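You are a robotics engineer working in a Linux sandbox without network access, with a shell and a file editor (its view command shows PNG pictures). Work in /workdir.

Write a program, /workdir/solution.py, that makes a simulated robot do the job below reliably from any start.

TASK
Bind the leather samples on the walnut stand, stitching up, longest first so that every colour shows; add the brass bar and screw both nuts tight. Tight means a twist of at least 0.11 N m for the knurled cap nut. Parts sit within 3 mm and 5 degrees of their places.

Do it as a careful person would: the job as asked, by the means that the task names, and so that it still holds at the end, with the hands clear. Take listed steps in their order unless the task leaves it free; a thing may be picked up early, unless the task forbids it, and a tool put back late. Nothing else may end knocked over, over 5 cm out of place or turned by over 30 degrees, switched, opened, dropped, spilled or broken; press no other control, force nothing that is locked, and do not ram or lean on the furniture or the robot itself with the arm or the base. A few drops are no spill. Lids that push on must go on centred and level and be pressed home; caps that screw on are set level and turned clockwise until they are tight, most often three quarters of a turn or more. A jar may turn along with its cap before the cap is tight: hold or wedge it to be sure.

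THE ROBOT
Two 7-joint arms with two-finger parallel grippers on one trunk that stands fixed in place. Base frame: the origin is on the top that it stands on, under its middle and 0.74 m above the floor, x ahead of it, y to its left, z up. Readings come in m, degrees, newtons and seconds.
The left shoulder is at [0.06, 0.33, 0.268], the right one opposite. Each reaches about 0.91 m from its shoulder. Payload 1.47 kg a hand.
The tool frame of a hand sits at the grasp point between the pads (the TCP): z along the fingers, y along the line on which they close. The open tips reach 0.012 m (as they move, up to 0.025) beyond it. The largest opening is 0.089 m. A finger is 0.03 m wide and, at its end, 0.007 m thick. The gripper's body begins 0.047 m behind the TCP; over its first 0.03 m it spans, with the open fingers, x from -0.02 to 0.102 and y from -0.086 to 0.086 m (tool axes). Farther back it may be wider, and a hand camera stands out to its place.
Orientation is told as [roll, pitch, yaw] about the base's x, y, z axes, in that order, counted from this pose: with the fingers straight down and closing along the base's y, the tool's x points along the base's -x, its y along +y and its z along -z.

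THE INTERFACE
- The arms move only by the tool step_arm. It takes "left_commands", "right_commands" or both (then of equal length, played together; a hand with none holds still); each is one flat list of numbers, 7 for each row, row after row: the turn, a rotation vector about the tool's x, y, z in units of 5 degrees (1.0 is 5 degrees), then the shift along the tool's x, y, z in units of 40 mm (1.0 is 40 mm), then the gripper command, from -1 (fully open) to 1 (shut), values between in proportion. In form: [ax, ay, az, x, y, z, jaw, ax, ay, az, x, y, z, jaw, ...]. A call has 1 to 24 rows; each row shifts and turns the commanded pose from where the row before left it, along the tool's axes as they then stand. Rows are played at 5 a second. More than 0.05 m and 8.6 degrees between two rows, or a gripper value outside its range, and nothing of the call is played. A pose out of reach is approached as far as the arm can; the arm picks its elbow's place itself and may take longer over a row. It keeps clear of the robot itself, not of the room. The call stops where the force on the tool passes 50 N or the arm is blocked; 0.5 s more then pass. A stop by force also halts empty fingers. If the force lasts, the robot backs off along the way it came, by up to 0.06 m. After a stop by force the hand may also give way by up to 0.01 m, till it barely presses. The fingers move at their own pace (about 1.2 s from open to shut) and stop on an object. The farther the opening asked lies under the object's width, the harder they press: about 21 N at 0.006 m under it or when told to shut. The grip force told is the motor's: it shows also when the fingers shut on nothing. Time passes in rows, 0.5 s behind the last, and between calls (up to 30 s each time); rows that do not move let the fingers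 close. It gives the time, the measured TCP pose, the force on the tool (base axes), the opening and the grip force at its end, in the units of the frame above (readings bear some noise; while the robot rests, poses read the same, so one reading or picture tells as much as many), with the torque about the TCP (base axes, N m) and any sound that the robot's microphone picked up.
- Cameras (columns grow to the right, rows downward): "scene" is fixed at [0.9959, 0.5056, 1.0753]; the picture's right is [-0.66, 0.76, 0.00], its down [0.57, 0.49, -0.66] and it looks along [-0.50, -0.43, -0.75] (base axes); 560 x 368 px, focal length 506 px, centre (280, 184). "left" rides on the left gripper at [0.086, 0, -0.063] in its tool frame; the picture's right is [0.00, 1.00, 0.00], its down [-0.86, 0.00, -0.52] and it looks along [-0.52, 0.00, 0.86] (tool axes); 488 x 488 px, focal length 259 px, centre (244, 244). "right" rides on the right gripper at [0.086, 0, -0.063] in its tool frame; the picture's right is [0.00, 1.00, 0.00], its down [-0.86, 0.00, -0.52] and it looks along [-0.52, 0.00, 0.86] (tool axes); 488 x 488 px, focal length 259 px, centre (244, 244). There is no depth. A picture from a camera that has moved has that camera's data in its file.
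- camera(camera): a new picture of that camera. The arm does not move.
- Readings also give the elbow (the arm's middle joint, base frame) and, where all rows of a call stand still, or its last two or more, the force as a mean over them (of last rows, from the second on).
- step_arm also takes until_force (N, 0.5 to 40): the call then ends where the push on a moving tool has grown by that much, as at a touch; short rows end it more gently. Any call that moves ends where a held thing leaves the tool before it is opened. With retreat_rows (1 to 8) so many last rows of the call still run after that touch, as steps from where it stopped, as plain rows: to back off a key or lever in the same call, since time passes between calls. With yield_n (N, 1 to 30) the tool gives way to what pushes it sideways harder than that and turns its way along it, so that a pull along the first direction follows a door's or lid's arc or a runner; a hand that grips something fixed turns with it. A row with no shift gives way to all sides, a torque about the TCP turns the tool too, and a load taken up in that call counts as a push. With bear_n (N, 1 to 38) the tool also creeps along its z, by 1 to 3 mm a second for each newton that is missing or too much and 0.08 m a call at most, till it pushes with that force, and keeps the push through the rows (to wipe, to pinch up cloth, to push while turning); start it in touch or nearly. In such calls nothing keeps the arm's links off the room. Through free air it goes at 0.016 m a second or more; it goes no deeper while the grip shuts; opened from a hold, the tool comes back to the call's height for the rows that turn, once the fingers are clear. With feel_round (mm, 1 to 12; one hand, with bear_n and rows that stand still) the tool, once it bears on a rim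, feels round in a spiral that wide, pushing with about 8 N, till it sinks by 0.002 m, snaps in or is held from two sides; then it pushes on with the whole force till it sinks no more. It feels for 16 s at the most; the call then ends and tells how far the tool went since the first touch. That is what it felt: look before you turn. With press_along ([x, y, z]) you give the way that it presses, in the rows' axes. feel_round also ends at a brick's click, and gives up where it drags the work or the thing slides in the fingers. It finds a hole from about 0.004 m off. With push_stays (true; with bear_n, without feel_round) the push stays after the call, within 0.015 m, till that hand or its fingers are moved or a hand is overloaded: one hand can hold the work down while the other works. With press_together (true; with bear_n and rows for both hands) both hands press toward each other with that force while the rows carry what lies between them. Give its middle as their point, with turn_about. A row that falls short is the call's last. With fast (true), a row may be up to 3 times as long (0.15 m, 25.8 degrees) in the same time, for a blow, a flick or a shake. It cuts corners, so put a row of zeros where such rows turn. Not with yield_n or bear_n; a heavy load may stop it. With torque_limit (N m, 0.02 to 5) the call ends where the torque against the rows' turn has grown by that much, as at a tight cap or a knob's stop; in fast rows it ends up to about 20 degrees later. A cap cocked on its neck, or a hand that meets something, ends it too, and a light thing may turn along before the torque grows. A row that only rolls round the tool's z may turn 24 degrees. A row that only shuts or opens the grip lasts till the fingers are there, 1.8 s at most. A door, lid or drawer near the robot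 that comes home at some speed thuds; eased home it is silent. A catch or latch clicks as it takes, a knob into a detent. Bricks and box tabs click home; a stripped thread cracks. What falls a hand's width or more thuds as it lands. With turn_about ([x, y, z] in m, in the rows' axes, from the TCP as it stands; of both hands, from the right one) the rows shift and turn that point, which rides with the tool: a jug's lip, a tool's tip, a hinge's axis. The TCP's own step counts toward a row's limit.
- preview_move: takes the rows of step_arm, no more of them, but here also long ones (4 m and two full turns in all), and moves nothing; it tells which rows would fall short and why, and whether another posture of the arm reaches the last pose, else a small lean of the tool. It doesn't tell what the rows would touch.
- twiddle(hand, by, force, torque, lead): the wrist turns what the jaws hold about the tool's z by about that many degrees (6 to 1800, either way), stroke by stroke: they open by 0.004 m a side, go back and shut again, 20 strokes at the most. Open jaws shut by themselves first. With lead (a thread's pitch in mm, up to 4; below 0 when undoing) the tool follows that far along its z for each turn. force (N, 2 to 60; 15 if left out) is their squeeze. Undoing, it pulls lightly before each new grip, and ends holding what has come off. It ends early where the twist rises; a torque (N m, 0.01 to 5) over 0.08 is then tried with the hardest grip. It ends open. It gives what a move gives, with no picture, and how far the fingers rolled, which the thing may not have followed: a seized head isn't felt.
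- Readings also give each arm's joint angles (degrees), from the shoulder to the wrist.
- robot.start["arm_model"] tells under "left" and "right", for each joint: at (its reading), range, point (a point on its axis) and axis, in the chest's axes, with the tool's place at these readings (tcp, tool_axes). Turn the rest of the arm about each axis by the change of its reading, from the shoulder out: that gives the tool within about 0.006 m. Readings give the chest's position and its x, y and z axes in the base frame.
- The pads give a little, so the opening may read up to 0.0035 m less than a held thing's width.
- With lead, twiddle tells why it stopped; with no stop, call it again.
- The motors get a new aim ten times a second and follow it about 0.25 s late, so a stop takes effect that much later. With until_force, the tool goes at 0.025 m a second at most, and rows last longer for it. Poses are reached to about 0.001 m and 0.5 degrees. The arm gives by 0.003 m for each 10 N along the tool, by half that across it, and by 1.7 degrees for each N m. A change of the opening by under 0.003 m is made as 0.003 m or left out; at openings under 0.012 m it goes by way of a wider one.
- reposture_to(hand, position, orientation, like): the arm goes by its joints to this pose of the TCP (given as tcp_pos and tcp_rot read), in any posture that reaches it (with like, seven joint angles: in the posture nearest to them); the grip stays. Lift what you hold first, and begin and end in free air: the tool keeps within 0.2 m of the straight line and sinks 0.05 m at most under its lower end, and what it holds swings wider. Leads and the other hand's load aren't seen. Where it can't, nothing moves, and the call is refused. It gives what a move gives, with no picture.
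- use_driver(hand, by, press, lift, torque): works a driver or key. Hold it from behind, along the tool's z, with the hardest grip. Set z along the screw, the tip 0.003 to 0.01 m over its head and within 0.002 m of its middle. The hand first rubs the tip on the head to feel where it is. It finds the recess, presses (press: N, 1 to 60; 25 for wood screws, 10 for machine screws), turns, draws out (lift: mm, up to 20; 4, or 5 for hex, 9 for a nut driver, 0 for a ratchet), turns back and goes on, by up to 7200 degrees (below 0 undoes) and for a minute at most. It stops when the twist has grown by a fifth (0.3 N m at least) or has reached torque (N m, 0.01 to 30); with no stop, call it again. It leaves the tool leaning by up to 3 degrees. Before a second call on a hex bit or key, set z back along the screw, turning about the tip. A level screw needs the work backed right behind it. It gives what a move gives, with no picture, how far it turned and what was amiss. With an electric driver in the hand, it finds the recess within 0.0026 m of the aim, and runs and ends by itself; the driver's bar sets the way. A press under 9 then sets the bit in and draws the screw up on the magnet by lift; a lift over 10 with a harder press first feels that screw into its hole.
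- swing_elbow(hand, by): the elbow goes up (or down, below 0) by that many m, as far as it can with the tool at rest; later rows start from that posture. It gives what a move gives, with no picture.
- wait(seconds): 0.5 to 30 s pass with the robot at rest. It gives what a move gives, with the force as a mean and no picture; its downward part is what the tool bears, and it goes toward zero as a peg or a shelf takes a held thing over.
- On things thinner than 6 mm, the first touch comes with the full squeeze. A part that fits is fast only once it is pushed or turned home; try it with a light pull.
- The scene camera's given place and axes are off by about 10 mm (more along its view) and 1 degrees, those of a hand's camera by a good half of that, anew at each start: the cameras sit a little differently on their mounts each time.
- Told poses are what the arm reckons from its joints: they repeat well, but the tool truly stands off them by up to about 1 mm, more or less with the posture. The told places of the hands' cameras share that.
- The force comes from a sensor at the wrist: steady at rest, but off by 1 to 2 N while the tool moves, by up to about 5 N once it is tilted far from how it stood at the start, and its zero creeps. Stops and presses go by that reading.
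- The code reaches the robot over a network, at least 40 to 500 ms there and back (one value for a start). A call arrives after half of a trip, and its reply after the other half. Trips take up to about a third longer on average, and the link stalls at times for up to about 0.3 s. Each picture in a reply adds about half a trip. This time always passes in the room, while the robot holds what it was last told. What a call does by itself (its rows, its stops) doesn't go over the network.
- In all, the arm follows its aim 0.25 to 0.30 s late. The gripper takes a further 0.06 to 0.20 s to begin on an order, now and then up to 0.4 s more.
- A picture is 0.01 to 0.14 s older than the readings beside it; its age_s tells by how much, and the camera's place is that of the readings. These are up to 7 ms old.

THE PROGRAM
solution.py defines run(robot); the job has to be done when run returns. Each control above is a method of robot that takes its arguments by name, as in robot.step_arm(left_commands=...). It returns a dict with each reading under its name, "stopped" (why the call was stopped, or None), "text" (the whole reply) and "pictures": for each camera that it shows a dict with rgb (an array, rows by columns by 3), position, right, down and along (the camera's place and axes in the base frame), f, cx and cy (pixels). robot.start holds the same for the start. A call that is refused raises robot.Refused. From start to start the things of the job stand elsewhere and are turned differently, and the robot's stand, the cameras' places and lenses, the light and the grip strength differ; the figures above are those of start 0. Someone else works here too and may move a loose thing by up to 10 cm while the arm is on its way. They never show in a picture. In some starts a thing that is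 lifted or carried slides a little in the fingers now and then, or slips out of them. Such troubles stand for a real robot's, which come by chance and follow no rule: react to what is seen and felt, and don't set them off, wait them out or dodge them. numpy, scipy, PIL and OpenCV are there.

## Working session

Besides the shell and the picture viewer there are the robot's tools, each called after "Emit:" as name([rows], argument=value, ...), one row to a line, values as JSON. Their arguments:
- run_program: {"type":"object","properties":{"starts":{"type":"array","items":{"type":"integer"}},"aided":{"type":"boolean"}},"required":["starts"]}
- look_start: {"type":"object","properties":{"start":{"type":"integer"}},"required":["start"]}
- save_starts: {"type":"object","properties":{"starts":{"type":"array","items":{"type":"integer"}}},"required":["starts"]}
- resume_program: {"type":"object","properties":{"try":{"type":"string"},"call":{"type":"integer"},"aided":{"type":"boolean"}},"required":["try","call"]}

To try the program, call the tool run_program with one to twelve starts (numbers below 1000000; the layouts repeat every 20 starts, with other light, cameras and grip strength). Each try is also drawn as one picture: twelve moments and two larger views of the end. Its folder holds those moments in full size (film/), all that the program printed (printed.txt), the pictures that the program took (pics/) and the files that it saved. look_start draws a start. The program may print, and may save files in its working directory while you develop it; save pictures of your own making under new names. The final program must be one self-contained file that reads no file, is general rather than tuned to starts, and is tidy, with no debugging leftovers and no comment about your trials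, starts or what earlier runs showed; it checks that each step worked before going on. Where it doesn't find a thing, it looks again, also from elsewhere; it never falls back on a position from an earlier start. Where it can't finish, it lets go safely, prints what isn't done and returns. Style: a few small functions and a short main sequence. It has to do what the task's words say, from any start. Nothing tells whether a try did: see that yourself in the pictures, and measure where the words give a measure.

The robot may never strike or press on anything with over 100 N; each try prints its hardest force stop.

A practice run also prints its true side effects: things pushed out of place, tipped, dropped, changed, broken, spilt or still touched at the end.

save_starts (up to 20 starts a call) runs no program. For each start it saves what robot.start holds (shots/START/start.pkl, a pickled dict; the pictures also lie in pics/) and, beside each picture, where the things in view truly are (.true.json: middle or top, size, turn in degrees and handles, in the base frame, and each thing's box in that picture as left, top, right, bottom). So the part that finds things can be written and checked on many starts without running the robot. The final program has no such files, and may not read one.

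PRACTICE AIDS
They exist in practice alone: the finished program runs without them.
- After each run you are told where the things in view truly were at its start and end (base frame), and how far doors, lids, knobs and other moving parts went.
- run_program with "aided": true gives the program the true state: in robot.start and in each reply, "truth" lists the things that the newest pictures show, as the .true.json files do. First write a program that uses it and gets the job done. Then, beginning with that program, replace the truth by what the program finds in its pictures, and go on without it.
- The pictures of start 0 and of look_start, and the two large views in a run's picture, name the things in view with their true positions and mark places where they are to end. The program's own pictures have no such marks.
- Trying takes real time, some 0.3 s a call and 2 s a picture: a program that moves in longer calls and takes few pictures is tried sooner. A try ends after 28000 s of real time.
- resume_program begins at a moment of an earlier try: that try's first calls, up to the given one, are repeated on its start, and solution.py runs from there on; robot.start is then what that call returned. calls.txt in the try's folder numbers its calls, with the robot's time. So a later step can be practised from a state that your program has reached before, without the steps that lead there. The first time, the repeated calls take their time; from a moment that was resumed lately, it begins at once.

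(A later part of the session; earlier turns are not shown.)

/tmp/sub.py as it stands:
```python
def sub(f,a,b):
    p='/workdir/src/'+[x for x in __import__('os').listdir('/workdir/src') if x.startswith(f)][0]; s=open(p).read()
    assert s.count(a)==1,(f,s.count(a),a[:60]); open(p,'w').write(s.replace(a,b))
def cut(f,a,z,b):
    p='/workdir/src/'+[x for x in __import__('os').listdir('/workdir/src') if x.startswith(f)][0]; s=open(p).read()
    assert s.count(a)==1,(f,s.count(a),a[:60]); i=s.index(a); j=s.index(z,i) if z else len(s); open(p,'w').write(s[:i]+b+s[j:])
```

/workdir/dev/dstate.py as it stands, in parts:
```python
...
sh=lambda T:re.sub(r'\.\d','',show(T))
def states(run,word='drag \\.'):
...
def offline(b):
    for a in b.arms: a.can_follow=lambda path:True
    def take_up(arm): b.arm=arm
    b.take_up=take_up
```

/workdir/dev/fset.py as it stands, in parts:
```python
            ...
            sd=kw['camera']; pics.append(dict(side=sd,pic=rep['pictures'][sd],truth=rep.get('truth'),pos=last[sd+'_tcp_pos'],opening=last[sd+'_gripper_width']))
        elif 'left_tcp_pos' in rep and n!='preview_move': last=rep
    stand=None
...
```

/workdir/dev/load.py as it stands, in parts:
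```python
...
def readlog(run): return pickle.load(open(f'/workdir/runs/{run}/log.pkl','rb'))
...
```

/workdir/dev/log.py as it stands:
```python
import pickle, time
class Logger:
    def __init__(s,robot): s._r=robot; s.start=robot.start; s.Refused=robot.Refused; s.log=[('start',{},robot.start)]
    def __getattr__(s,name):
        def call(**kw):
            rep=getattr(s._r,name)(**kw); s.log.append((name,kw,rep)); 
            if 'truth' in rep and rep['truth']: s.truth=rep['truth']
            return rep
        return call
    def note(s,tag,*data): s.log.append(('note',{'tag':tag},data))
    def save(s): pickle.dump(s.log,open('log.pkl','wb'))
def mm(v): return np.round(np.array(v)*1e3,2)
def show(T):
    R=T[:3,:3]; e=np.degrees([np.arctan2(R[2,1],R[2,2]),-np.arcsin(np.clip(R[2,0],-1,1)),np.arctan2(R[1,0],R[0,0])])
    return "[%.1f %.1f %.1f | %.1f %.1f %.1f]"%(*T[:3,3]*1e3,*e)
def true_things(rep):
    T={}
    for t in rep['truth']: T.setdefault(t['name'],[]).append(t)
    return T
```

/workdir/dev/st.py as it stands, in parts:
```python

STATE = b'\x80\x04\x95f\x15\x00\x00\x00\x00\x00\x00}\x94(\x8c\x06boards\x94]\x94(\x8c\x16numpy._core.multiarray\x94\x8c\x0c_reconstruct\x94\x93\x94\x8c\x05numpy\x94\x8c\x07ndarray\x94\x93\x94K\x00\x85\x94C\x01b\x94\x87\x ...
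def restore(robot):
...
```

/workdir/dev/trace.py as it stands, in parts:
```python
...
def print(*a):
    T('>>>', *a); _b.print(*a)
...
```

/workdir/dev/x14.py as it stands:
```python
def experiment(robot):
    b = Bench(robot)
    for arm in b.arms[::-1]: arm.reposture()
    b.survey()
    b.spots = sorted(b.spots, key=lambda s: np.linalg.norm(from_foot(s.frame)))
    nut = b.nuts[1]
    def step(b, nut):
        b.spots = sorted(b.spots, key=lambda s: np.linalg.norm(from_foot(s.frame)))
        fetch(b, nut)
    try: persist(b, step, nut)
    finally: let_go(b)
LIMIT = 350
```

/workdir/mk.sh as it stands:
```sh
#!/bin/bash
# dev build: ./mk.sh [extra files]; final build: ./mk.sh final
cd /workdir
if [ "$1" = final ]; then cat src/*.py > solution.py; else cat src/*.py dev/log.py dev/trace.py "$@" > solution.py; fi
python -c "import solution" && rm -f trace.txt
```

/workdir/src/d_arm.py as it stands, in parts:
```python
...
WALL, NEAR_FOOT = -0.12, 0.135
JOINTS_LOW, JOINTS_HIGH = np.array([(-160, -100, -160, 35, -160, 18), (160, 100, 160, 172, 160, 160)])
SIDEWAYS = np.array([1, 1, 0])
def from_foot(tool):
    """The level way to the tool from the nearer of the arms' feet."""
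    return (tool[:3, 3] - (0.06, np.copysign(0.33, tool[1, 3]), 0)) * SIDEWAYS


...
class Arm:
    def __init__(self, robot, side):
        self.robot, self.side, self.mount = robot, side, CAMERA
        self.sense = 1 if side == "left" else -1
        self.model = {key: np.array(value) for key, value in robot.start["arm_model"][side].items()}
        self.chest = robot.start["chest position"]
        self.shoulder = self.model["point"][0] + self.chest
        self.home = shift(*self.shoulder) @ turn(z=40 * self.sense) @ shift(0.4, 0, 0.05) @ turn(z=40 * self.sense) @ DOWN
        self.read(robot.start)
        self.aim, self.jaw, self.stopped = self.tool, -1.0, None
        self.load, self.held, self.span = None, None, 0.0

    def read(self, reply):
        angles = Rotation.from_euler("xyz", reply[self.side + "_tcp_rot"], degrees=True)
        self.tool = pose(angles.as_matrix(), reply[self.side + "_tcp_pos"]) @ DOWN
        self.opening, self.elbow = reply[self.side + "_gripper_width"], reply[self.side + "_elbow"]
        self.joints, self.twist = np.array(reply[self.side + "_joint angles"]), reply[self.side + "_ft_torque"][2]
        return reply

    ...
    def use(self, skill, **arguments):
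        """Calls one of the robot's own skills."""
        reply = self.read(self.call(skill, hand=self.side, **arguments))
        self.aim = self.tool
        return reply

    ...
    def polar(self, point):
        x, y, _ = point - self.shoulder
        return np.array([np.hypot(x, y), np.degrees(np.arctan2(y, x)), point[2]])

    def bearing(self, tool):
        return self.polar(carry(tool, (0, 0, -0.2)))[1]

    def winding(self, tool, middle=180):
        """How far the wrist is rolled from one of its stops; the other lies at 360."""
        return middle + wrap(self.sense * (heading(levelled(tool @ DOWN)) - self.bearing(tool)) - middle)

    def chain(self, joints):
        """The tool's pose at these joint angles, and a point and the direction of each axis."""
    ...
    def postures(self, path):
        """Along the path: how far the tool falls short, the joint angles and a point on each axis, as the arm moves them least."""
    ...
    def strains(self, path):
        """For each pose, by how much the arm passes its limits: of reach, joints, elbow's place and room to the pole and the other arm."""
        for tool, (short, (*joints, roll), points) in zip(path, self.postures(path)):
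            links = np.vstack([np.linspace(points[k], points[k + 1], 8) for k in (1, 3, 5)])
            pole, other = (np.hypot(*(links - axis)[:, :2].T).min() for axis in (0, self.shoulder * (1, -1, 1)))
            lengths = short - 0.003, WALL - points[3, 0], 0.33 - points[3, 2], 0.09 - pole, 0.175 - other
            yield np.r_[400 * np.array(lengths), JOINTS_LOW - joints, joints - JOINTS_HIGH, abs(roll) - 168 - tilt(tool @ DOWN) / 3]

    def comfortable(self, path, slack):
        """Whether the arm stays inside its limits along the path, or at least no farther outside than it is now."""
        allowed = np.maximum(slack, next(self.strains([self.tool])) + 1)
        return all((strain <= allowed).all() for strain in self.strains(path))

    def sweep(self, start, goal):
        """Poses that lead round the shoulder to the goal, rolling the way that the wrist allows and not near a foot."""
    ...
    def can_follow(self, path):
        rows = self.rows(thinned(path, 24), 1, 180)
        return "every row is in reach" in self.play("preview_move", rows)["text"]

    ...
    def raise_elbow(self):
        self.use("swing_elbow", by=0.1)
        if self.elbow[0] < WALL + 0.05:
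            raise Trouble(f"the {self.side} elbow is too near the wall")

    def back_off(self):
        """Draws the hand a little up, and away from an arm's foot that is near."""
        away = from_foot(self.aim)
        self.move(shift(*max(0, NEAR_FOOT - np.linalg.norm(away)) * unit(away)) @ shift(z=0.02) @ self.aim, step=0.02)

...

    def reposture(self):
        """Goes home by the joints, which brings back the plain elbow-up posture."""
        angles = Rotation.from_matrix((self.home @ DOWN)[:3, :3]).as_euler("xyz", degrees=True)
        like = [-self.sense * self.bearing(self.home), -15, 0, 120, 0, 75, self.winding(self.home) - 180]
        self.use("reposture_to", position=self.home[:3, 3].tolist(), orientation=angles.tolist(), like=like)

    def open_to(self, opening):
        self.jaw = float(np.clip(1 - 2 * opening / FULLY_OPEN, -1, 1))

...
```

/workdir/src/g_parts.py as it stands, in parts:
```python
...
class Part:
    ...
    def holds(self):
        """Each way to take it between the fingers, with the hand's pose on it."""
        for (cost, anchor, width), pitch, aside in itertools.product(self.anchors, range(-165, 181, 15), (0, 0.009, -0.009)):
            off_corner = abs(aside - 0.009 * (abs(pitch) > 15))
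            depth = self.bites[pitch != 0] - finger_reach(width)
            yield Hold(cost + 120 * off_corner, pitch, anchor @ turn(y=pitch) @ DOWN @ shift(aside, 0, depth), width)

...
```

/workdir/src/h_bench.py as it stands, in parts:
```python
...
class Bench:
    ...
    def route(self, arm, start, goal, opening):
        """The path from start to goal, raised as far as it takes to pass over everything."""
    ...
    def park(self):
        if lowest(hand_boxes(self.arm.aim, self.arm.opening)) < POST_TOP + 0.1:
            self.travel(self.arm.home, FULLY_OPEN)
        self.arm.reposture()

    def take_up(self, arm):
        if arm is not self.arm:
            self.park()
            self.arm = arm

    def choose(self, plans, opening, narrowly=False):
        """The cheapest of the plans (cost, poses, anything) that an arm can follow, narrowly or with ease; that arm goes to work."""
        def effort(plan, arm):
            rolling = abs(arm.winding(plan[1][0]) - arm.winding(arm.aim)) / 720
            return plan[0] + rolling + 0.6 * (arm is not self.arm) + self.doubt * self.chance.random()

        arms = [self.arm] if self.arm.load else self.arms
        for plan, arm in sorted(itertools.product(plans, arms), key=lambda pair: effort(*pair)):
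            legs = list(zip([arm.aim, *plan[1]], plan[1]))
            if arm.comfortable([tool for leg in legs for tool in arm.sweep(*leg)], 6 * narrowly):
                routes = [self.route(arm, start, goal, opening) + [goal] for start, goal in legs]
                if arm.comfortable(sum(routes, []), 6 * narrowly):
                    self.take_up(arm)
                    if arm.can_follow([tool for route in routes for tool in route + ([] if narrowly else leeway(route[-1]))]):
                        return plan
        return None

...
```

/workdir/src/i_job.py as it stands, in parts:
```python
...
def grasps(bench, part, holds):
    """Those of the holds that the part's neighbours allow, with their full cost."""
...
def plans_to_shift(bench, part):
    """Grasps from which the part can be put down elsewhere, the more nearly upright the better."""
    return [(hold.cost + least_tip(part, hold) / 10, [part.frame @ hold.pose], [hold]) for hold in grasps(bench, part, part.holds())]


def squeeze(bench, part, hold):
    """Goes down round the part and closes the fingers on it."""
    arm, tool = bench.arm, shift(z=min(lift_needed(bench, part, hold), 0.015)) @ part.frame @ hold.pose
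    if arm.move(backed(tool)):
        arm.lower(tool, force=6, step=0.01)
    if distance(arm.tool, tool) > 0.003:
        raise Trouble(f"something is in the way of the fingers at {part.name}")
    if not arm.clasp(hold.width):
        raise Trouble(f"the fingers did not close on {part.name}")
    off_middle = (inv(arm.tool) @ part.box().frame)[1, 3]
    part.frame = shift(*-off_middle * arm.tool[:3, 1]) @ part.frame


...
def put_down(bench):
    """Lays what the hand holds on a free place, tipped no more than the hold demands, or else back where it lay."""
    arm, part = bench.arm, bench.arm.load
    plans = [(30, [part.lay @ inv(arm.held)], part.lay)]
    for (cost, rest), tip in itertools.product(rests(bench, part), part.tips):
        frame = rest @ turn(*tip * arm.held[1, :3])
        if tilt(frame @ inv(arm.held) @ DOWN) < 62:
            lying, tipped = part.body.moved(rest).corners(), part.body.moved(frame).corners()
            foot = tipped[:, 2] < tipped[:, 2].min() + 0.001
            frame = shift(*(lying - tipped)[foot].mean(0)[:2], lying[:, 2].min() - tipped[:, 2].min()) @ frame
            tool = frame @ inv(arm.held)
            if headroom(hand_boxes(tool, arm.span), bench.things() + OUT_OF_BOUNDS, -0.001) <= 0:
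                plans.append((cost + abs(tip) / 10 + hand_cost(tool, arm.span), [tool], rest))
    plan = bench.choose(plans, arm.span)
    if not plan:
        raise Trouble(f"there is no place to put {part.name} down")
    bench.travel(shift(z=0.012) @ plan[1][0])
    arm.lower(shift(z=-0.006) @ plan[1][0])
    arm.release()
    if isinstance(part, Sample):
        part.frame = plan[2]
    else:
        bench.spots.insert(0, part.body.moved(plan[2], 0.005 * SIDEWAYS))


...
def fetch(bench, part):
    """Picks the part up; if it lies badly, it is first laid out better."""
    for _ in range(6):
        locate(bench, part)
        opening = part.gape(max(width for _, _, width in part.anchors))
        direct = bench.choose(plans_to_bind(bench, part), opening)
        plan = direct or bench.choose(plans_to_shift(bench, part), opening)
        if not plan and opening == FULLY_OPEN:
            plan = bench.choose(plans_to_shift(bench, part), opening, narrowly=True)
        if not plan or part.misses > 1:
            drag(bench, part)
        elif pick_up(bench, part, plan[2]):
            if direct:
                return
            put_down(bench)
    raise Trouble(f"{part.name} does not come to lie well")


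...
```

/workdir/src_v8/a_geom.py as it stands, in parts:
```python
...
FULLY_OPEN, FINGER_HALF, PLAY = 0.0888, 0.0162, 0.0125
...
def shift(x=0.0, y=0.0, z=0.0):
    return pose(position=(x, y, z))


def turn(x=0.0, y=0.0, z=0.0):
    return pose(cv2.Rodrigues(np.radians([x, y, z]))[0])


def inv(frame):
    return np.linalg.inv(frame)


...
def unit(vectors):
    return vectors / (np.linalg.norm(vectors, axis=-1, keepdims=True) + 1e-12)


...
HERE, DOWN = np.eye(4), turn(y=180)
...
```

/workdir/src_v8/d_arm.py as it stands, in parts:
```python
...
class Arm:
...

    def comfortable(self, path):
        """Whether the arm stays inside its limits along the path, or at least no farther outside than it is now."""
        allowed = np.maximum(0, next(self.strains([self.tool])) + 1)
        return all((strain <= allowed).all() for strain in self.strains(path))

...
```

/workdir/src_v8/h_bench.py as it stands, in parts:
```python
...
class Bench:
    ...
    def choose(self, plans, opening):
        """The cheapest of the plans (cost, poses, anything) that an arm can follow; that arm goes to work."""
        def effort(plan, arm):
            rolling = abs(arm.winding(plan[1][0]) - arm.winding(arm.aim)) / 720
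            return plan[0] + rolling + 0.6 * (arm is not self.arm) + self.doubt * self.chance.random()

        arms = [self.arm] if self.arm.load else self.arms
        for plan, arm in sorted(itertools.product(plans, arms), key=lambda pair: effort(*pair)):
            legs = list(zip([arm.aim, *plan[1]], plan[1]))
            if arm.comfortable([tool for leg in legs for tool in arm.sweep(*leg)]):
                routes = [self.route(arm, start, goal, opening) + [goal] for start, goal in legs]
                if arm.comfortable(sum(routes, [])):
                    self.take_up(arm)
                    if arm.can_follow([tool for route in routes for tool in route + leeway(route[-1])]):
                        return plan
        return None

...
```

```bash
cd /workdir; cat > /tmp/e3.py <<'E'
exec(open('/tmp/sub.py').read())
sub('d_',"shift(*max(0, NEAR_FOOT - np.linalg.norm(away)) * unit(away))","shift(*np.clip(NEAR_FOOT - np.linalg.norm(away), 0, 0.02) * unit(away))")
sub('h_',"arm.sweep(*leg)], 6 * narrowly):","arm.sweep(*leg)], 8 * narrowly):")
sub('h_',"arm.comfortable(sum(routes, []), 6 * narrowly)","arm.comfortable(sum(routes, []), 8 * narrowly)")
sub('i_',"    plan = bench.choose(plans, arm.span)\n","    plan = bench.choose(plans, arm.span) or bench.choose(plans, arm.span, narrowly=True)\n")
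E
python /tmp/e3.py; cat > /tmp/q8.py <<'E'
exec(open('/workdir/dev/dstate.py').read())
np.set_printoptions(precision=3,suppress=True,linewidth=200)
call,b,part,_=next(states('042_start94')); offline(b)
arm=b.arms[0]; b.spots=[]
def report(path):
    S=np.array(list(arm.strains(path))); PP=list(arm.postures(path)); s,j,p=PP[-1]
    return 'top %.3f'%max(t[2,3] for t in path),j.round(),p[3],{k:round(v) for k,v in enumerate(S.max(0)) if v>0}
for h in sorted(grasps(b,part,part.holds()),key=lambda h:h.cost):
    tool=part.frame@h.pose
    if tool[2,0]<0: print(sh(tool),*report(b.route(arm,arm.aim,tool,FULLY_OPEN)+[tool])); print('   sweep',*report(arm.sweep(arm.aim,tool)))
arm.joints=np.array([124.5,-24.4,-16.3,177.9,-4.3,55.4,9.9]); t=arm.chain(arm.joints)[0]
held=inv(t)@part.frame; t=shift(*0.02*unit(from_foot(t)))@shift(z=0.02)@t
*_,(e,j,p)=arm.postures([t]*3); arm.joints=j; arm.tool=arm.aim=t; arm.load=part; arm.held=held; arm.span=0.017; part.lay=part.frame; part.frame=None
print(sh(t),j.round())
def travel(goal,opening=None):
    path=b.route(arm,arm.aim,goal,0.017); print(sh(goal),*report(path)); print([sh(x).split('|')[0] for x in path[:24:3]]); raise SystemExit
b.travel=travel; t0=time.time()
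try: put_down(b)
finally: print(time.time()-t0)
E
python /tmp/q8.py
```

```text
[17 247 23 | 180 30 -90] top 0.318 [ 44. -64.  84. 173.  63.  90. -35.] [-0.165  0.472  0.401] {0: 1, 1: 24, 14: 1}
   sweep top 0.318 [ 52. -40.  68. 176.  47.  69. -22.] [-0.085  0.439  0.504] {14: 4}
[15 247 23 | 180 30 -105] top 0.318 [ 51. -70.  87. 172.  64.  92. -43.] [-0.154  0.508  0.372] {0: 1, 1: 26}
   sweep top 0.318 [ 58. -41.  71. 175.  46.  68. -28.] [-0.077  0.458  0.5  ] {14: 3}
[4 230 50 | -179 29 -104] [126. -25. -16. 174.  -3.  61.  10.]
[347 -96 50 | -179 29 -47] top 0.159 [ 82.  52. -41.  78.  30.  92. -10.] [0.131 0.082 0.417] {0: 0}
['[4 230 159 ', '[14 216 138 ', '[27 202 112 ', '[43 191 105 ', '[61 181 105 ', '[81 174 105 ', '[103 170 105 ', '[126 169 105 ']
121.5203902721405
```

```bash
cd /workdir; cat > /tmp/e4.py <<'E'
s=open('/tmp/q8.py').read()
s=s.replace("for h in sorted(grasps","""pre=shift(0.06,0.33)@turn(z=float(sys.argv[1]))@shift(0.25,0,0.2)@turn(z=180)@DOWN
arm.joints=np.array([-arm.sense*arm.bearing(pre),-15,0,120,0,75,arm.winding(pre)-180]); *_,(e,j,p)=arm.postures([pre]*6); arm.joints=j; arm.tool=arm.aim=pre; print(sh(pre),j.round())
for h in sorted(grasps""")
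s=s.replace("b.travel=travel","""def choose(plans,opening,narrowly=False):
    for p in sorted(plans,key=lambda p:p[0]+abs(arm.winding(p[1][0])-arm.winding(arm.aim))/720)[:8]: print('%.1f'%p[0],sh(p[1][0]),*report(arm.sweep(arm.aim,p[1][0])),*report(b.route(arm,arm.aim,p[1][0],0.017)))
    raise SystemExit
b.choose=choose""")
open('/tmp/q10.py','w').write(s)
E
python /tmp/e4.py; python /tmp/q10.py -60; nproc; uptime
```

```text
[185 113 200 | 180 0 -60] [ 60. -45.  -0. 159.  -0.  67.  -0.]
[17 247 23 | 180 30 -90] top 0.200 [ 84. -21.  25. 178.  21.  53.  -2.] [0.032 0.391 0.558] {0: 1, 14: 6}
   sweep top 0.200 [ 89. -23.  18. 179.  18.  54.   0.] [0.042 0.398 0.557] {14: 7}
[15 247 23 | 180 30 -105] top 0.200 [ 88. -21.  30. 177.  20.  53.  -8.] [0.032 0.391 0.558] {0: 2, 14: 5}
   sweep top 0.200 [ 94. -22.  22. 178.  15.  54.  -4.] [0.045 0.396 0.558] {14: 6}
[4 230 50 | -179 29 -104] [126. -25. -16. 174.  -3.  61.  10.]
2.1 [347 -96 38 | -179 29 -47] top 0.051 [ 77.  52. -33.  79.  26.  88.  -8.] [0.145 0.085 0.414] {14: 2} top 0.159 [ 82.  52. -41.  78.  30.  92. -10.] [0.131 0.082 0.417] {0: 0}
2.1 [350 -92 38 | -179 29 -17] top 0.051 [ 75.  49. -36.  86.  38.  85.  11.] [0.154 0.099 0.43 ] {14: 2} top 0.159 [ 80.  49. -44.  86.  42.  90.   9.] [0.139 0.094 0.431] {0: 0}
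2.1 [338 -97 38 | -179 29 -107] top 0.051 [ 90.  43. -30.  95.  -0.  68. -44.] [0.088 0.097 0.451] {14: 2} top 0.159 [ 95.  43. -38.  95.   4.  71. -48.] [0.07  0.099 0.455] {0: 0}
2.1 [334 -94 38 | -179 29 -137] top 0.051 [ 95.  34. -30. 111. -15.  50. -59.] [0.069 0.126 0.484] {14: 2} top 0.159 [103.  34. -39. 111. -10.  52. -64.] [0.049 0.132 0.489] {0: 0}
2.2 [326 317 38 | -179 29 15] top 0.051 [ 68.  20. -69. 143.  26.  63.  -9.] [0.149 0.24  0.537] {14: 2} top 0.159 [ 105.  -10. -108.  144.   -3.   62.   17.] [0.126 0.384 0.553] {0: 0}
2.2 [366 317 38 | -179 29 15] top 0.051 [ 61.  28. -63. 135.  32.  69. -12.] [0.178 0.214 0.515] {14: 2} top 0.159 [ 117.  -19. -119.  136.  -10.   64.   23.] [0.156 0.417 0.536] {0: 3}
2.3 [346 -126 38 | -179 29 -47] top 0.051 [ 75.  57. -32.  69.  27.  92.  -5.] [0.155 0.077 0.392] {14: 2} top 0.159 [ 79.  57. -39.  68.  31.  96.  -7.] [0.143 0.074 0.395] {0: 0}
2.2 [325 312 38 | -179 29 -14] top 0.051 [ 74.  17. -65. 144.  12.  60. -19.] [0.136 0.24  0.541] {14: 2} top 0.159 [ 85.  16. -77. 144.  12.  63. -19.] [0.12  0.242 0.546] {0: 0}
6.231953144073486
2
 00:02:50 up  7:19,  0 users,  load average: 0.70, 0.40, 0.30
```

```bash
cd /workdir; cat > /tmp/e5.py <<'E'
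exec(open('/tmp/sub.py').read())
cut('d_','    def reposture(self):','    def open_to','''    def reposture(self, tool):
        """Goes to the pose by the joints, which brings back the plain elbow-up posture."""
        angles = Rotation.from_matrix((tool @ DOWN)[:3, :3]).as_euler("xyz", degrees=True)
        like = [-self.sense * self.bearing(tool), -15, 0, 120, 0, 75, self.winding(tool) - 180]
        self.use("reposture_to", position=tool[:3, 3].tolist(), orientation=angles.tolist(), like=like)

''')
sub('h_',"        self.arm.reposture()\n","        self.arm.reposture(self.arm.home)\n")
sub('i_',"            arm.reposture()\n","            arm.reposture(arm.home)\n")
sub('i_',"""            plan = bench.choose(plans_to_shift(bench, part), opening, narrowly=True)
""","""            plan = plan_by_foot(bench, part)
""")
sub('i_',"def squeeze(",'''def plan_by_foot(bench, part):
    """A grasp for a part hard by an arm's foot, which that arm reaches only narrowly and from a plain posture."""
    arm = bench.arms[int(part.frame[1, 3] < 0)]
    bench.take_up(arm)
    bench.park()
    arm.reposture(shift(*arm.shoulder[:2]) @ turn(z=arm.polar(part.frame[:3, 3])[1] / 2) @ shift(0.25, 0, 0.21) @ turn(z=180) @ DOWN)
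    return bench.choose(plans_to_shift(bench, part), FULLY_OPEN, narrowly=True)


def squeeze(''')
E
python /tmp/e5.py; sed -i 's/arm\.reposture()/arm.reposture(arm.home)/' dev/x1[1-4].py; grep -n "reposture()" src/*.py dev/trace.py dev/log.py; python - <<'E'
import pickle
s=pickle.load(open('/workdir/shots/14/start.pkl','rb'))
print(s['arm_model']['right']['axis'][0], s['arm_model']['left']['axis'][0], s['arm_model']['right']['at'], s['right_joint angles'], s['arm_model']['right']['tcp'])
E
./mk.sh dev/x14.py
```

```text
[0.0, 0.0, 1.0] [0.0, 0.0, -1.0] [58.54, -32.28, -47.41, 127.65, -23.94, 76.66, -158.38] [58.5, -32.3, -47.4, 127.6, -23.9, 76.7, -158.4] [0.4342, -0.3298, 0.0101]
```

Emit:
run_program(starts=[14,34,54,21,38], aided=true)

```text
start 14: the program ran to its end; ended at 331 s after 162 calls; force stops 0; side effects: none; picture: runs/047_start14/film.png
truly, at the start (base frame, m): walnut sample stand middle [0.36, 0.049, 0.044], turned -91.0 degrees; black leather sample middle [0.228, 0.245, 0.019], turned 90.0 degrees; red leather sample middle [0.248, -0.074, 0.019], turned 88.0 degrees; blue leather sample middle [0.236, -0.238, 0.019], turned 88.0 degrees; brown leather sample middle [0.211, 0.163, 0.019], turned 90.0 degrees; green leather sample middle [0.228, -0.155, 0.019], turned 88.0 degrees; orange leather sample middle [0.392, -0.161, 0.019], turned 88.0 degrees; grey leather sample middle [0.375, 0.163, 0.019], turned 90.0 degrees; yellow leather sample middle [0.399, -0.244, 0.019], turned 88.0 degrees; pink leather sample middle [0.409, -0.08, 0.019], turned 88.0 degrees; cream leather sample middle [0.388, 0.245, 0.019], turned 90.0 degrees; knurled cap nut middle [0.47, 0.245, 0.007], turned -143.0 degrees; knurled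 cap nut middle [0.017, 0.256, 0.007], turned 98.0 degrees; short divider middle [0.391, -0.328, 0.025], turned -180.0 degrees; short divider middle [0.391, -0.37, 0.025], turned -180.0 degrees; red dauber middle [0.281, -0.33, 0.058], turned 90.0 degrees
truly, at the end (base frame, m): walnut sample stand middle [0.36, 0.049, 0.044], turned -91.0 degrees; black leather sample middle [0.228, 0.245, 0.019], turned 90.0 degrees; red leather sample middle [0.248, -0.074, 0.019], turned 88.0 degrees; blue leather sample middle [0.236, -0.238, 0.019], turned 88.0 degrees; brown leather sample middle [0.212, 0.163, 0.019], turned 90.0 degrees; green leather sample middle [0.228, -0.155, 0.019], turned 88.0 degrees; orange leather sample middle [0.392, -0.161, 0.019], turned 88.0 degrees; grey leather sample middle [0.375, 0.163, 0.019], turned 90.0 degrees; yellow leather sample middle [0.399, -0.244, 0.019], turned 88.0 degrees; pink leather sample middle [0.409, -0.08, 0.019], turned 88.0 degrees; cream leather sample middle [0.389, 0.245, 0.019], turned 90.0 degrees; brass binding bar middle [0.22, 0.38, 0.008], turned 33.0 degrees; knurled cap nut middle [0.47, 0.245, 0.007], turned -143.0 degrees; knurled cap nut middle [0.315, 0.314, 0.015], turned -171.0 degrees; long divider middle [0.416, -0.62, 0.025], turned 90.0 degrees; letter a type middle [0.287, 0.523, 0.02], turned 90.0 degrees

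start 34: the program ran to its end; ended at 321 s after 163 calls; force stops 0; side effects: none; picture: runs/047_start34/film.png
truly, at the start (base frame, m): walnut sample stand middle [0.36, 0.049, 0.044], turned -91.0 degrees; black leather sample middle [0.228, 0.245, 0.019], turned 90.0 degrees; red leather sample middle [0.248, -0.074, 0.019], turned 88.0 degrees; blue leather sample middle [0.236, -0.238, 0.019], turned 88.0 degrees; brown leather sample middle [0.211, 0.163, 0.019], turned 90.0 degrees; green leather sample middle [0.228, -0.155, 0.019], turned 88.0 degrees; orange leather sample middle [0.392, -0.161, 0.019], turned 88.0 degrees; grey leather sample middle [0.375, 0.163, 0.019], turned 90.0 degrees; yellow leather sample middle [0.399, -0.244, 0.019], turned 88.0 degrees; pink leather sample middle [0.409, -0.08, 0.019], turned 88.0 degrees; cream leather sample middle [0.388, 0.245, 0.019], turned 90.0 degrees; brass binding bar middle [0.22, 0.38, 0.008], turned 33.0 degrees; knurled cap nut middle [0.47, 0.245, 0.007], turned -143.0 degrees; knurled cap nut middle [0.017, 0.256, 0.007], turned 98.0 degrees; short divider middle [0.391, -0.328, 0.025], turned -180.0 degrees; short divider middle [0.391, -0.37, 0.025], turned -180.0 degrees
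truly, at the end (base frame, m): walnut sample stand middle [0.36, 0.049, 0.044], turned -91.0 degrees; black leather sample middle [0.228, 0.245, 0.019], turned 90.0 degrees; red leather sample middle [0.248, -0.074, 0.019], turned 88.0 degrees; blue leather sample middle [0.236, -0.238, 0.019], turned 88.0 degrees; brown leather sample middle [0.212, 0.163, 0.019], turned 90.0 degrees; green leather sample middle [0.228, -0.155, 0.019], turned 88.0 degrees; orange leather sample middle [0.392, -0.161, 0.019], turned 88.0 degrees; grey leather sample middle [0.375, 0.163, 0.019], turned 90.0 degrees; yellow leather sample middle [0.399, -0.244, 0.019], turned 88.0 degrees; pink leather sample middle [0.409, -0.08, 0.019], turned 88.0 degrees; cream leather sample middle [0.388, 0.245, 0.019], turned 90.0 degrees; brass binding bar middle [0.22, 0.38, 0.008], turned 33.0 degrees; knurled cap nut middle [0.47, 0.245, 0.007], turned -143.0 degrees; knurled cap nut middle [0.355, 0.316, 0.015], turned -142.0 degrees; long divider middle [0.416, -0.62, 0.025], turned 90.0 degrees; letter n type middle [0.287, 0.577, 0.02], turned 90.0 degrees

start 54: the program ran to its end; ended at 312 s after 159 calls; force stops 0; side effects: none; picture: runs/047_start54/film.png
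truly, at the start (base frame, m): walnut sample stand middle [0.36, 0.049, 0.044], turned -91.0 degrees; black leather sample middle [0.228, 0.245, 0.019], turned 90.0 degrees; red leather sample middle [0.248, -0.074, 0.019], turned 88.0 degrees; blue leather sample middle [0.236, -0.238, 0.019], turned 88.0 degrees; brown leather sample middle [0.211, 0.163, 0.019], turned 90.0 degrees; green leather sample middle [0.228, -0.155, 0.019], turned 88.0 degrees; orange leather sample middle [0.392, -0.161, 0.019], turned 88.0 degrees; grey leather sample middle [0.375, 0.163, 0.019], turned 90.0 degrees; yellow leather sample middle [0.399, -0.244, 0.019], turned 88.0 degrees; pink leather sample middle [0.409, -0.08, 0.019], turned 88.0 degrees; cream leather sample middle [0.388, 0.245, 0.019], turned 90.0 degrees; brass binding bar middle [0.22, 0.38, 0.008], turned 33.0 degrees; knurled cap nut middle [0.47, 0.245, 0.007], turned -143.0 degrees; knurled cap nut middle [0.017, 0.256, 0.007], turned 98.0 degrees; short divider middle [0.391, -0.328, 0.025], turned -180.0 degrees; red dauber middle [0.281, -0.33, 0.058], turned 90.0 degrees
truly, at the end (base frame, m): walnut sample stand middle [0.36, 0.049, 0.044], turned -91.0 degrees; black leather sample middle [0.228, 0.245, 0.019], turned 90.0 degrees; red leather sample middle [0.248, -0.074, 0.019], turned 88.0 degrees; grey leather sample middle [0.375, 0.163, 0.019], turned 90.0 degrees; cream leather sample middle [0.388, 0.245, 0.019], turned 90.0 degrees; brass binding bar middle [0.22, 0.38, 0.008], turned 33.0 degrees; knurled cap nut middle [0.47, 0.245, 0.007], turned -143.0 degrees; knurled cap nut middle [0.316, 0.315, 0.015], turned -171.0 degrees; long divider middle [0.416, -0.62, 0.025], turned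 90.0 degrees; letter n type middle [0.287, 0.577, 0.02], turned 90.0 degrees; letter a type middle [0.287, 0.523, 0.02], turned 90.0 degrees; long divider stand middle [0.416, -0.62, 0.009], turned 90.0 degrees; walnut shoe-care box middle [0.27, -0.62, 0.022], turned 90.0 degrees; letter g type middle [0.233, 0.577, 0.02], turned 90.0 degrees; letter w type middle [0.233, 0.523, 0.02], turned 90.0 degrees; short divider middle [0.391, -0.412, 0.025], turned -180.0 degrees

start 21: the program ran to its end; ended at 278 s after 167 calls; force stops 0; side effects: none; picture: runs/047_start21/film.png
truly, at the start (base frame, m): walnut sample stand middle [0.311, 0.062, 0.044], turned 91.0 degrees; black leather sample middle [0.228, 0.245, 0.019], turned 90.0 degrees; red leather sample middle [0.237, -0.068, 0.019], turned 93.0 degrees; blue leather sample middle [0.24, -0.233, 0.019], turned 93.0 degrees; brown leather sample middle [0.211, 0.163, 0.019], turned 90.0 degrees; green leather sample middle [0.225, -0.151, 0.019], turned 93.0 degrees; orange leather sample middle [0.389, -0.143, 0.019], turned 93.0 degrees; grey leather sample middle [0.375, 0.163, 0.019], turned 90.0 degrees; yellow leather sample middle [0.402, -0.224, 0.019], turned 93.0 degrees; pink leather sample middle [0.398, -0.06, 0.019], turned 93.0 degrees; cream leather sample middle [0.388, 0.245, 0.019], turned 90.0 degrees; brass binding bar middle [0.295, 0.328, 0.012], turned -155.0 degrees; knurled cap nut middle [0.115, 0.224, 0.007], turned 176.0 degrees; knurled cap nut middle [0.162, 0.309, 0.015], turned -49.0 degrees; short divider middle [0.391, -0.328, 0.025], turned -180.0 degrees; short divider middle [0.391, -0.37, 0.025], turned -180.0 degrees
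truly, at the end (base frame, m): walnut sample stand middle [0.311, 0.062, 0.044], turned 91.0 degrees; black leather sample middle [0.228, 0.245, 0.019], turned 90.0 degrees; red leather sample middle [0.237, -0.068, 0.019], turned 93.0 degrees; blue leather sample middle [0.24, -0.233, 0.019], turned 93.0 degrees; brown leather sample middle [0.212, 0.163, 0.019], turned 90.0 degrees; green leather sample middle [0.225, -0.151, 0.019], turned 93.0 degrees; orange leather sample middle [0.389, -0.143, 0.019], turned 93.0 degrees; grey leather sample middle [0.375, 0.163, 0.019], turned 90.0 degrees; yellow leather sample middle [0.402, -0.224, 0.019], turned 93.0 degrees; pink leather sample middle [0.398, -0.06, 0.019], turned 93.0 degrees; cream leather sample middle [0.389, 0.245, 0.019], turned 90.0 degrees; brass binding bar middle [0.295, 0.328, 0.012], turned -155.0 degrees; knurled cap nut middle [0.115, 0.224, 0.007], turned 176.0 degrees; knurled cap nut middle [0.395, 0.316, 0.015], turned -49.0 degrees; long divider middle [0.416, -0.62, 0.025], turned 90.0 degrees; long divider stand middle [0.416, -0.62, 0.009], turned 90.0 degrees

start 38: the program ran to its end; ended at 739 s after 387 calls; force stops 0; side effects: none; picture: runs/047_start38/film.png
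truly, at the start (base frame, m): walnut sample stand middle [0.244, 0.05, 0.044], turned 94.0 degrees; black leather sample middle [0.231, 0.25, 0.019], turned 89.0 degrees; red leather sample middle [0.245, -0.063, 0.019], turned 90.0 degrees; blue leather sample middle [0.24, -0.227, 0.019], turned 90.0 degrees; brown leather sample middle [0.212, 0.168, 0.019], turned 89.0 degrees; green leather sample middle [0.229, -0.145, 0.019], turned 90.0 degrees; orange leather sample middle [0.393, -0.145, 0.019], turned 90.0 degrees; grey leather sample middle [0.376, 0.165, 0.019], turned 89.0 degrees; yellow leather sample middle [0.402, -0.227, 0.019], turned 90.0 degrees; pink leather sample middle [0.407, -0.063, 0.019], turned 90.0 degrees; cream leather sample middle [0.391, 0.246, 0.019], turned 89.0 degrees; brass binding bar middle [0.263, 0.352, 0.012], turned -160.0 degrees; knurled cap nut middle [0.164, 0.316, 0.015], turned -135.0 degrees; knurled cap nut middle [0.1, 0.239, 0.007], turned -146.0 degrees; short divider middle [0.391, -0.328, 0.025], turned -180.0 degrees; short divider middle [0.391, -0.37, 0.025], turned -180.0 degrees
truly, at the end (base frame, m): walnut sample stand middle [0.244, 0.05, 0.044], turned 94.0 degrees; black leather sample middle [0.231, 0.25, 0.019], turned 89.0 degrees; red leather sample middle [0.245, -0.063, 0.019], turned 90.0 degrees; blue leather sample middle [0.24, -0.227, 0.019], turned 90.0 degrees; brown leather sample middle [0.212, 0.168, 0.019], turned 89.0 degrees; green leather sample middle [0.229, -0.145, 0.019], turned 90.0 degrees; orange leather sample middle [0.393, -0.145, 0.019], turned 90.0 degrees; grey leather sample middle [0.376, 0.165, 0.019], turned 89.0 degrees; yellow leather sample middle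 [0.402, -0.227, 0.019], turned 90.0 degrees; pink leather sample middle [0.407, -0.063, 0.019], turned 90.0 degrees; cream leather sample middle [0.391, 0.246, 0.019], turned 89.0 degrees; brass binding bar middle [0.263, 0.352, 0.012], turned -160.0 degrees; knurled cap nut middle [0.164, 0.316, 0.015], turned -135.0 degrees; knurled cap nut middle [0.1, 0.239, 0.007], turned -146.0 degrees; long divider middle [0.416, -0.62, 0.025], turned 90.0 degrees; letter a type middle [0.287, 0.523, 0.02], turned 90.0 degrees
Trouble: the left elbow is too near the wall.
Trouble: the left elbow is too near the wall.
Trouble: the left elbow is too near the wall.
Trouble: the left elbow is too near the wall.
Trouble: the left elbow is too near the wall.
Trouble: dev limit.
Trouble: dev limit.
Trouble: dev limit.
Trouble: dev limit.
Trouble: dev limit.
.py", line 1800, in experiment
    try: persist(b, step, nut)
         ~~~~~~~^^^^^^^^^^^^^^
  File "solution.py", line 1780, in persist
    return _persist(bench, step, *a)
  File "solution.py", line 1658, in persist
    raise reason
  File "solution.py", line 1653, in persist
    bench.survey()
    ~~~~~~~~~~~~^^
  File "solution.py", line 1783, in _s
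    if sum(x[0] != 'note' for x in _state['robot'].log) > G.get('LIMIT', 2200): raise Trouble('dev limit')
                                                                                ^^^^^^^^^^^^^^^^^^^^^^^^^^
<run_path>.Trouble: dev limit
```

```bash
cd /workdir; grep -vE "refit|track|sample [0-9]+ @|picture|spot box|fit_nut|look_round" runs/047_start38/trace.txt | sed -n '8,48p' | cut -c1-215; cat > /tmp/q9.py <<'E'
exec(open('/workdir/dev/dstate.py').read())
np.set_printoptions(precision=3,suppress=True,linewidth=200)
L=[x for x in readlog(sys.argv[1]) if x[0]!='note']
for i in range(int(sys.argv[2]),int(sys.argv[3])):
    n,kw,r=L[i]
    if 'left_joint angles' in r and n!='preview_move': print(i,n,np.array(r['left_tcp_pos']),r['left_tcp_rot'],np.array(r['left_joint angles']),np.array(r['left_elbow']),r['stopped'], r['text'][:90].replace('\n',' ') if n=='swing_elbow' else '')
E
python /tmp/q9.py 047_start38 84 106
```

```text
[ 114.9 #75 cpu    6]   level_mount -> ([179.1 45.0 0.2 | -0.0 0.0 4.1], 0.827)
[ 114.9 #75 cpu   58]   survey -> None
[ 114.9 #76 cpu   59]   choose 57 -> right 2.20 [98.4 160.5 57.2 | 180.0 -20.0 150.0]
[ 150.4 #81 cpu   59]   choose 30 -> right 3.21 [216.7 302.2 119.8 | 180.0 -40.0 150.0]
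[ 157.2 #85 cpu   60]   locate -> None the second nut @[100.7 239.5 0.5 | 0.0 -0.0 0.0]
[ 157.2 #85 cpu   60]   choose 0 -> right NONE
[ 157.2 #86 cpu   65]     preview row 13: the arm would meet the robot's body; short by 0.012 m and 0.0 degrees; no clear posture reaches the la [108.4 239.9 55.7 | 180.0 -45.0 150.0]
[ 157.2 #86 cpu   65] park .
[ 176.8 #91 cpu   65]     preview row 21: the arm would meet the robot's body; short by 0.008 m and 0.0 degrees; no clear posture reaches the la [108.4 239.9 55.7 | 180.0 -45.0 150.0]
[ 176.8 #91 cpu   65]   choose 23 -> left NONE
[ 176.8 #91 cpu   65] park .
[ 181.6 #93 cpu   65]     use reposture_to  -> stopped (left hand): the arm was blocked (upper arm on something outside); the commanded pose is now the measured one None [282.1 202.3 217.4 | 179.8 0.2 -36.8] 88.7
[ 181.6 #94 cpu   69]   choose 23 -> left 1.90 [105.6 234.6 27.1 | 180.0 -45.0 135.0]
[ 187.2 #95 cpu   69]     use swing_elbow {'by': 0.1} -> None None [282.5 202.4 217.9 | 179.7 0.1 -36.8] 88.7
[ 187.2 #95 cpu   69] >>> Trouble: the left elbow is too near the wall.
[ 187.2 #95 cpu   69] let_go .
[ 190.3 #98 cpu   69] park .
[ 193.8 #99 cpu   69] survey .
[ 240.3 #133 cpu   78]   survey -> None
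[ 240.3 #133 cpu   79] park .
[ 262.6 #138 cpu   80]   choose 56 -> right 2.20 [101.8 159.5 57.2 | 180.0 -20.0 30.0]
[ 277.9 #145 cpu   80]   choose 12 -> right 2.20 [58.0 171.3 57.2 | 180.0 -20.0 120.0]
[ 286.4 #149 cpu   81]   locate -> None the second nut @[100.2 239.4 0.5 | 0.0 -0.0 0.0]
[ 286.4 #149 cpu   81]   choose 0 -> right NONE
[ 286.4 #149 cpu   85] park .
[ 311.1 #156 cpu   85]     preview row 21: the arm would meet the robot's body; short by 0.006 m and 0.0 degrees; no clear posture reaches the la [107.9 239.8 55.7 | 180.0 -45.0 150.0]
[ 311.1 #156 cpu   86]   choose 24 -> left NONE
[ 311.1 #156 cpu   86] park .
[ 316.0 #158 cpu   86]     use reposture_to  -> stopped (left hand): the arm was blocked (upper arm on something outside); the commanded pose is now the measured one None [282.3 201.6 218.3 | 179.6 0.2 -37.2] 88.7
[ 316.0 #159 cpu   90]   choose 24 -> left 1.90 [105.0 234.5 27.1 | 180.0 -45.0 135.0]
[ 321.5 #160 cpu   90]     use swing_elbow {'by': 0.1} -> None None [282.6 201.9 218.6 | 179.5 0.1 -37.2] 88.7
[ 321.5 #160 cpu   90] >>> Trouble: the left elbow is too near the wall.
[ 321.5 #160 cpu   90] let_go .
[ 324.6 #163 cpu   90] park .
[ 328.1 #164 cpu   90] survey .
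[ 374.1 #198 cpu   98]   survey -> None
[ 374.1 #198 cpu   99] park .
[ 395.5 #203 cpu   99]   choose 56 -> right 2.20 [168.3 198.1 57.2 | 180.0 -20.0 -150.0]
[ 411.1 #211 cpu  100]   choose 14 -> right 3.28 [210.4 213.0 136.9 | 180.0 -20.0 90.0]
[ 419.7 #215 cpu  101]   locate -> None the second nut @[100.6 239.5 0.5 | 0.0 -0.0 0.0]
[ 419.7 #215 cpu  101]   choose 0 -> right NONE
84 wait [0.366 0.587 0.318] [0.0, -0.1, 80.1] [ -37.5  -15.5   -2.1  118.2   -0.7   77.2 -139.3] [0.037 0.315 0.564] None 
87 step_arm [0.366 0.587 0.318] [0.0, -0.1, 80.1] [ -37.5  -15.5   -2.2  118.2   -0.7   77.2 -139.3] [0.037 0.315 0.564] None 
88 step_arm [0.366 0.587 0.318] [0.0, -0.1, 80.1] [ -37.5  -15.5   -2.2  118.2   -0.7   77.2 -139.3] [0.037 0.315 0.564] None 
89 step_arm [0.366 0.587 0.318] [0.0, -0.1, 80.1] [ -37.5  -15.5   -2.2  118.2   -0.7   77.2 -139.3] [0.037 0.315 0.564] None 
90 reposture_to [0.366 0.587 0.318] [0.0, -0.1, 80.1] [ -37.5  -15.5   -2.2  118.2   -0.7   77.2 -139.3] [0.037 0.315 0.564] None 
92 reposture_to [0.366 0.587 0.318] [0.0, -0.1, 80.1] [ -37.5  -15.5   -2.2  118.2   -0.7   77.2 -139.3] [0.037 0.315 0.564] None 
93 reposture_to [0.282 0.202 0.217] [0.2, -0.2, 143.2] [  0.7 -48.4  24.1 154.3  18.8  72.7 -25.4] [-0.128  0.311  0.498] stopped (left hand): the arm was blocked (upper arm on something outside); the commanded pose is now the measured one 
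95 swing_elbow [0.282 0.202 0.218] [0.3, -0.1, 143.2] [ 22.9 -44.3   5.7 155.    4.5  69.4 -11.4] [-0.096  0.39   0.514] None time: 187.2 left_tcp_pos: [0.2825, 0.2024, 0.2179] left_tcp_rot: [0.3, -0.1, 143.2] left_c
96 wait [0.283 0.203 0.218] [0.2, -0.1, 143.2] [ 22.8 -44.3   5.8 155.    4.5  69.4 -11.5] [-0.096  0.39   0.514] None 
97 step_arm [0.283 0.203 0.218] [0.2, -0.1, 143.2] [ 22.8 -44.3   5.8 155.    4.5  69.4 -11.5] [-0.096  0.39   0.514] None 
98 step_arm [0.282 0.203 0.238] [0.2, -0.1, 143.2] [ 22.7 -45.    5.5 152.    4.3  73.  -11.4] [-0.099  0.391  0.512] None 
99 reposture_to [0.366 0.587 0.318] [-0.1, 0.2, 79.9] [ -36.9  -15.4   -2.8  118.    -0.6   77.4 -139.6] [0.037 0.316 0.564] None 
100 step_arm [0.366 0.587 0.318] [-0.1, 0.1, 80.0] [ -36.9  -15.4   -2.8  118.1   -0.6   77.4 -139.5] [0.037 0.316 0.564] None 
101 step_arm [0.459 0.216 0.236] [6.9, 14.8, 35.1] [  -9.2    1.5   21.9  112.3    5.7   81.4 -134.6] [0.119 0.32  0.56 ] None 
102 step_arm [0.357 0.03  0.192] [0.3, 24.9, 10.1] [   3.6    7.7   33.8  115.2   14.1   76.2 -137.8] [0.141 0.296 0.553] None 
103 step_arm [0.359 0.03  0.19 ] [0.3, 24.9, 10.2] [   3.6    8.1   33.7  114.9   13.9   76.  -137.7] [0.143 0.296 0.552] None 
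104 wait [0.359 0.03  0.19 ] [0.3, 24.9, 10.2] [   3.6    8.1   33.7  115.    13.9   76.  -137.7] [0.142 0.296 0.552] None 
```

```bash
cd /workdir; cat > /tmp/e6.py <<'E'
exec(open('/tmp/sub.py').read())
sub('d_','def comfortable(self, path, slack):','def comfortable(self, path):')
sub('d_','np.maximum(slack, next','np.maximum(0, next')
sub('d_','(160, 100, 160, 172, 160, 160)','(160, 100, 160, 179, 160, 160)')
sub('d_','lengths = short - 0.003,','lengths = short - 0.008,')
sub('h_',"arm.sweep(*leg)], 8 * narrowly):","arm.sweep(*leg)]):")
sub('h_',"arm.comfortable(sum(routes, []), 8 * narrowly)","arm.comfortable(sum(routes, []))")
sub('h_',"that an arm can follow, narrowly or with ease; that arm goes to work.","that an arm can follow, with leeway or narrowly; that arm goes to work.")
sub('d_',"        self.home = shift(*self.shoulder) @ turn(z=40 * self.sense) @ shift(0.4, 0, 0.05) @ turn(z=40 * self.sense) @ DOWN\n",
"        self.home = self.poised(40 * self.sense, 40 * self.sense)\n")
sub('d_',"    def read(self, reply):",'''    def poised(self, bearing, roll):
        """A pose high over the table in which the elbow stands over the shoulder."""
        return shift(*self.shoulder) @ turn(z=bearing) @ shift(0.4, 0, 0.05) @ turn(z=roll) @ DOWN

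    def read(self, reply):''')
sub('i_',"arm.reposture(shift(*arm.shoulder[:2]) @ turn(z=arm.polar(part.frame[:3, 3])[1] / 2) @ shift(0.25, 0, 0.21) @ turn(z=180) @ DOWN)",
"arm.reposture(arm.poised(arm.polar(part.frame[:3, 3])[1] / 2, 180))")
E
python /tmp/e6.py; cat > /tmp/q11.py <<'E'
exec(open('/workdir/dev/dstate.py').read())
np.set_printoptions(precision=3,suppress=True,linewidth=200)
call,b,part,_=next(states('042_start94')); offline(b)
arm=b.arms[0]; b.spots=[]
def report(path):
    S=np.array(list(arm.strains(path))); PP=list(arm.postures(path)); s,j,p=PP[-1]
    return 'top %.3f'%max(t[2,3] for t in path),j.round(),'min elbow x %.3f'%min(p[3,0] for s,j,p in PP),{k:round(v) for k,v in enumerate(S.max(0)) if v>0}
for xyz in ((0.017,0.256,0.0005),(0.1,0.239,0.0005),(0.162,0.309,0.0085)):
  part.frame=shift(*xyz); print(xyz)
  pre=arm.poised(arm.polar(part.frame[:3,3])[1]/2,180)
  arm.joints=np.array([-arm.sense*arm.bearing(pre),-15,0,120,0,75,arm.winding(pre)-180]); *_,(e,j,p)=arm.postures([pre]*6); arm.joints=j; arm.tool=arm.aim=pre
  for h in sorted(grasps(b,part,part.holds()),key=lambda h:h.cost)[:9]:
    tool=part.frame@h.pose; path=b.route(arm,arm.aim,tool,FULLY_OPEN)+[tool]
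    if max(t[2,3] for t in path)<0.5: print('  %.1f'%h.cost,sh(tool),*report(path))
E
python /tmp/q11.py
```

```text
(0.017, 0.256, 0.0005)
  3.2 [17 242 23 | 180 15 -90] top 0.318 [ 99. -48.  23. 190.  29.  54.   3.] min elbow x -0.029 {14: 11}
  3.9 [17 246 23 | 180 30 -90] top 0.318 [ 85. -21.  25. 178.  21.  53.  -2.] min elbow x 0.011 {}
  5.6 [21 240 16 | 180 -60 105] top 0.318 [  82.   17.    6.  155.   10.   67. -176.] min elbow x 0.046 {17: 7}
  5.9 [14 247 23 | 180 30 -105] top 0.318 [ 88. -21.  31. 177.  20.  52.  -8.] min elbow x -0.005 {}
(0.1, 0.239, 0.0005)
  1.5 [98 234 25 | 180 15 -105] top 0.318 [ 77. -52.   8. 191.   1.  55. -24.] min elbow x -0.032 {14: 12}
  1.5 [100 234 25 | 180 15 -90] top 0.318 [ 71. -48.   9. 190.   4.  53. -16.] min elbow x -0.030 {14: 11}
  1.7 [101 234 25 | 180 15 -75] top 0.318 [ 66. -46.   9. 189.   7.  53.  -9.] min elbow x -0.039 {14: 10}
  1.8 [100 242 27 | 180 15 -90] top 0.318 [ 72. -55.   8. 191.   3.  58. -17.] min elbow x -0.038 {14: 12}
  1.9 [96 233 27 | 180 -45 60] top 0.318 [ 32. -12.  72. 169.  -4.  58. 163.] min elbow x -0.053 {}
  1.9 [98 232 27 | 180 -45 75] top 0.318 [ 31.  -4.  60. 166.  -9.  60. 172.] min elbow x -0.016 {}
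  1.9 [100 232 27 | 180 -45 90] top 0.318 [ 33.  -1.  47. 164.  -7.  61. 176.] min elbow x 0.009 {}
  1.9 [101 232 27 | 180 -45 105] top 0.318 [ 34.   0.  37. 163.  -3.  62. 179.] min elbow x 0.025 {}
  1.9 [103 233 27 | 180 -45 120] top 0.318 [  61.    0.    2.  163.    2.   62. -179.] min elbow x 0.037 {17: 10}
(0.162, 0.309, 0.0085)
  1.1 [171 309 35 | 180 0 -0] top 0.318 [  17. -216.    7.  217.    3.  179.   13.] min elbow x -0.222 {0: 23, 1: 41, 2: 142, 6: 116, 14: 38, 16: 19}
  1.5 [166 310 33 | 180 15 15] top 0.318 [  3. -49.  -0. 188.   5.  56.  14.] min elbow x -0.156 {1: 14, 14: 9}
  1.5 [165 305 33 | 180 15 -45] top 0.318 [ 22. -51.   4. 189.  -3.  56. -19.] min elbow x -0.147 {1: 11, 14: 10}
  1.5 [166 306 33 | 180 15 -30] top 0.318 [ 17. -48.   3. 188.  -1.  55. -11.] min elbow x -0.143 {1: 9, 14: 9}
  1.5 [166 307 33 | 180 15 -15] top 0.318 [ 12. -47.   2. 187.   1.  55.  -3.] min elbow x -0.143 {1: 9, 14: 8}
  1.5 [166 309 33 | 180 15 -0] top 0.318 [  7. -47.   1. 188.   3.  55.   6.] min elbow x -0.147 {1: 11, 14: 9}
  1.5 [166 311 33 | 180 15 30] top 0.318 [ -2. -53.  -1. 190.   7.  57.  23.] min elbow x -0.165 {1: 18, 14: 11}
  1.8 [158 310 35 | 180 15 -30] top 0.318 [ 17. -55.   2. 190.  -1.  60. -11.] min elbow x -0.161 {1: 16, 14: 11}
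  1.8 [158 310 35 | 180 15 -15] top 0.318 [ 12. -54.   2. 189.   1.  59.  -3.] min elbow x -0.162 {1: 17, 14: 10}
```

```bash
cd /workdir; ./mk.sh dev/x14.py
```

```text
(no output)
```

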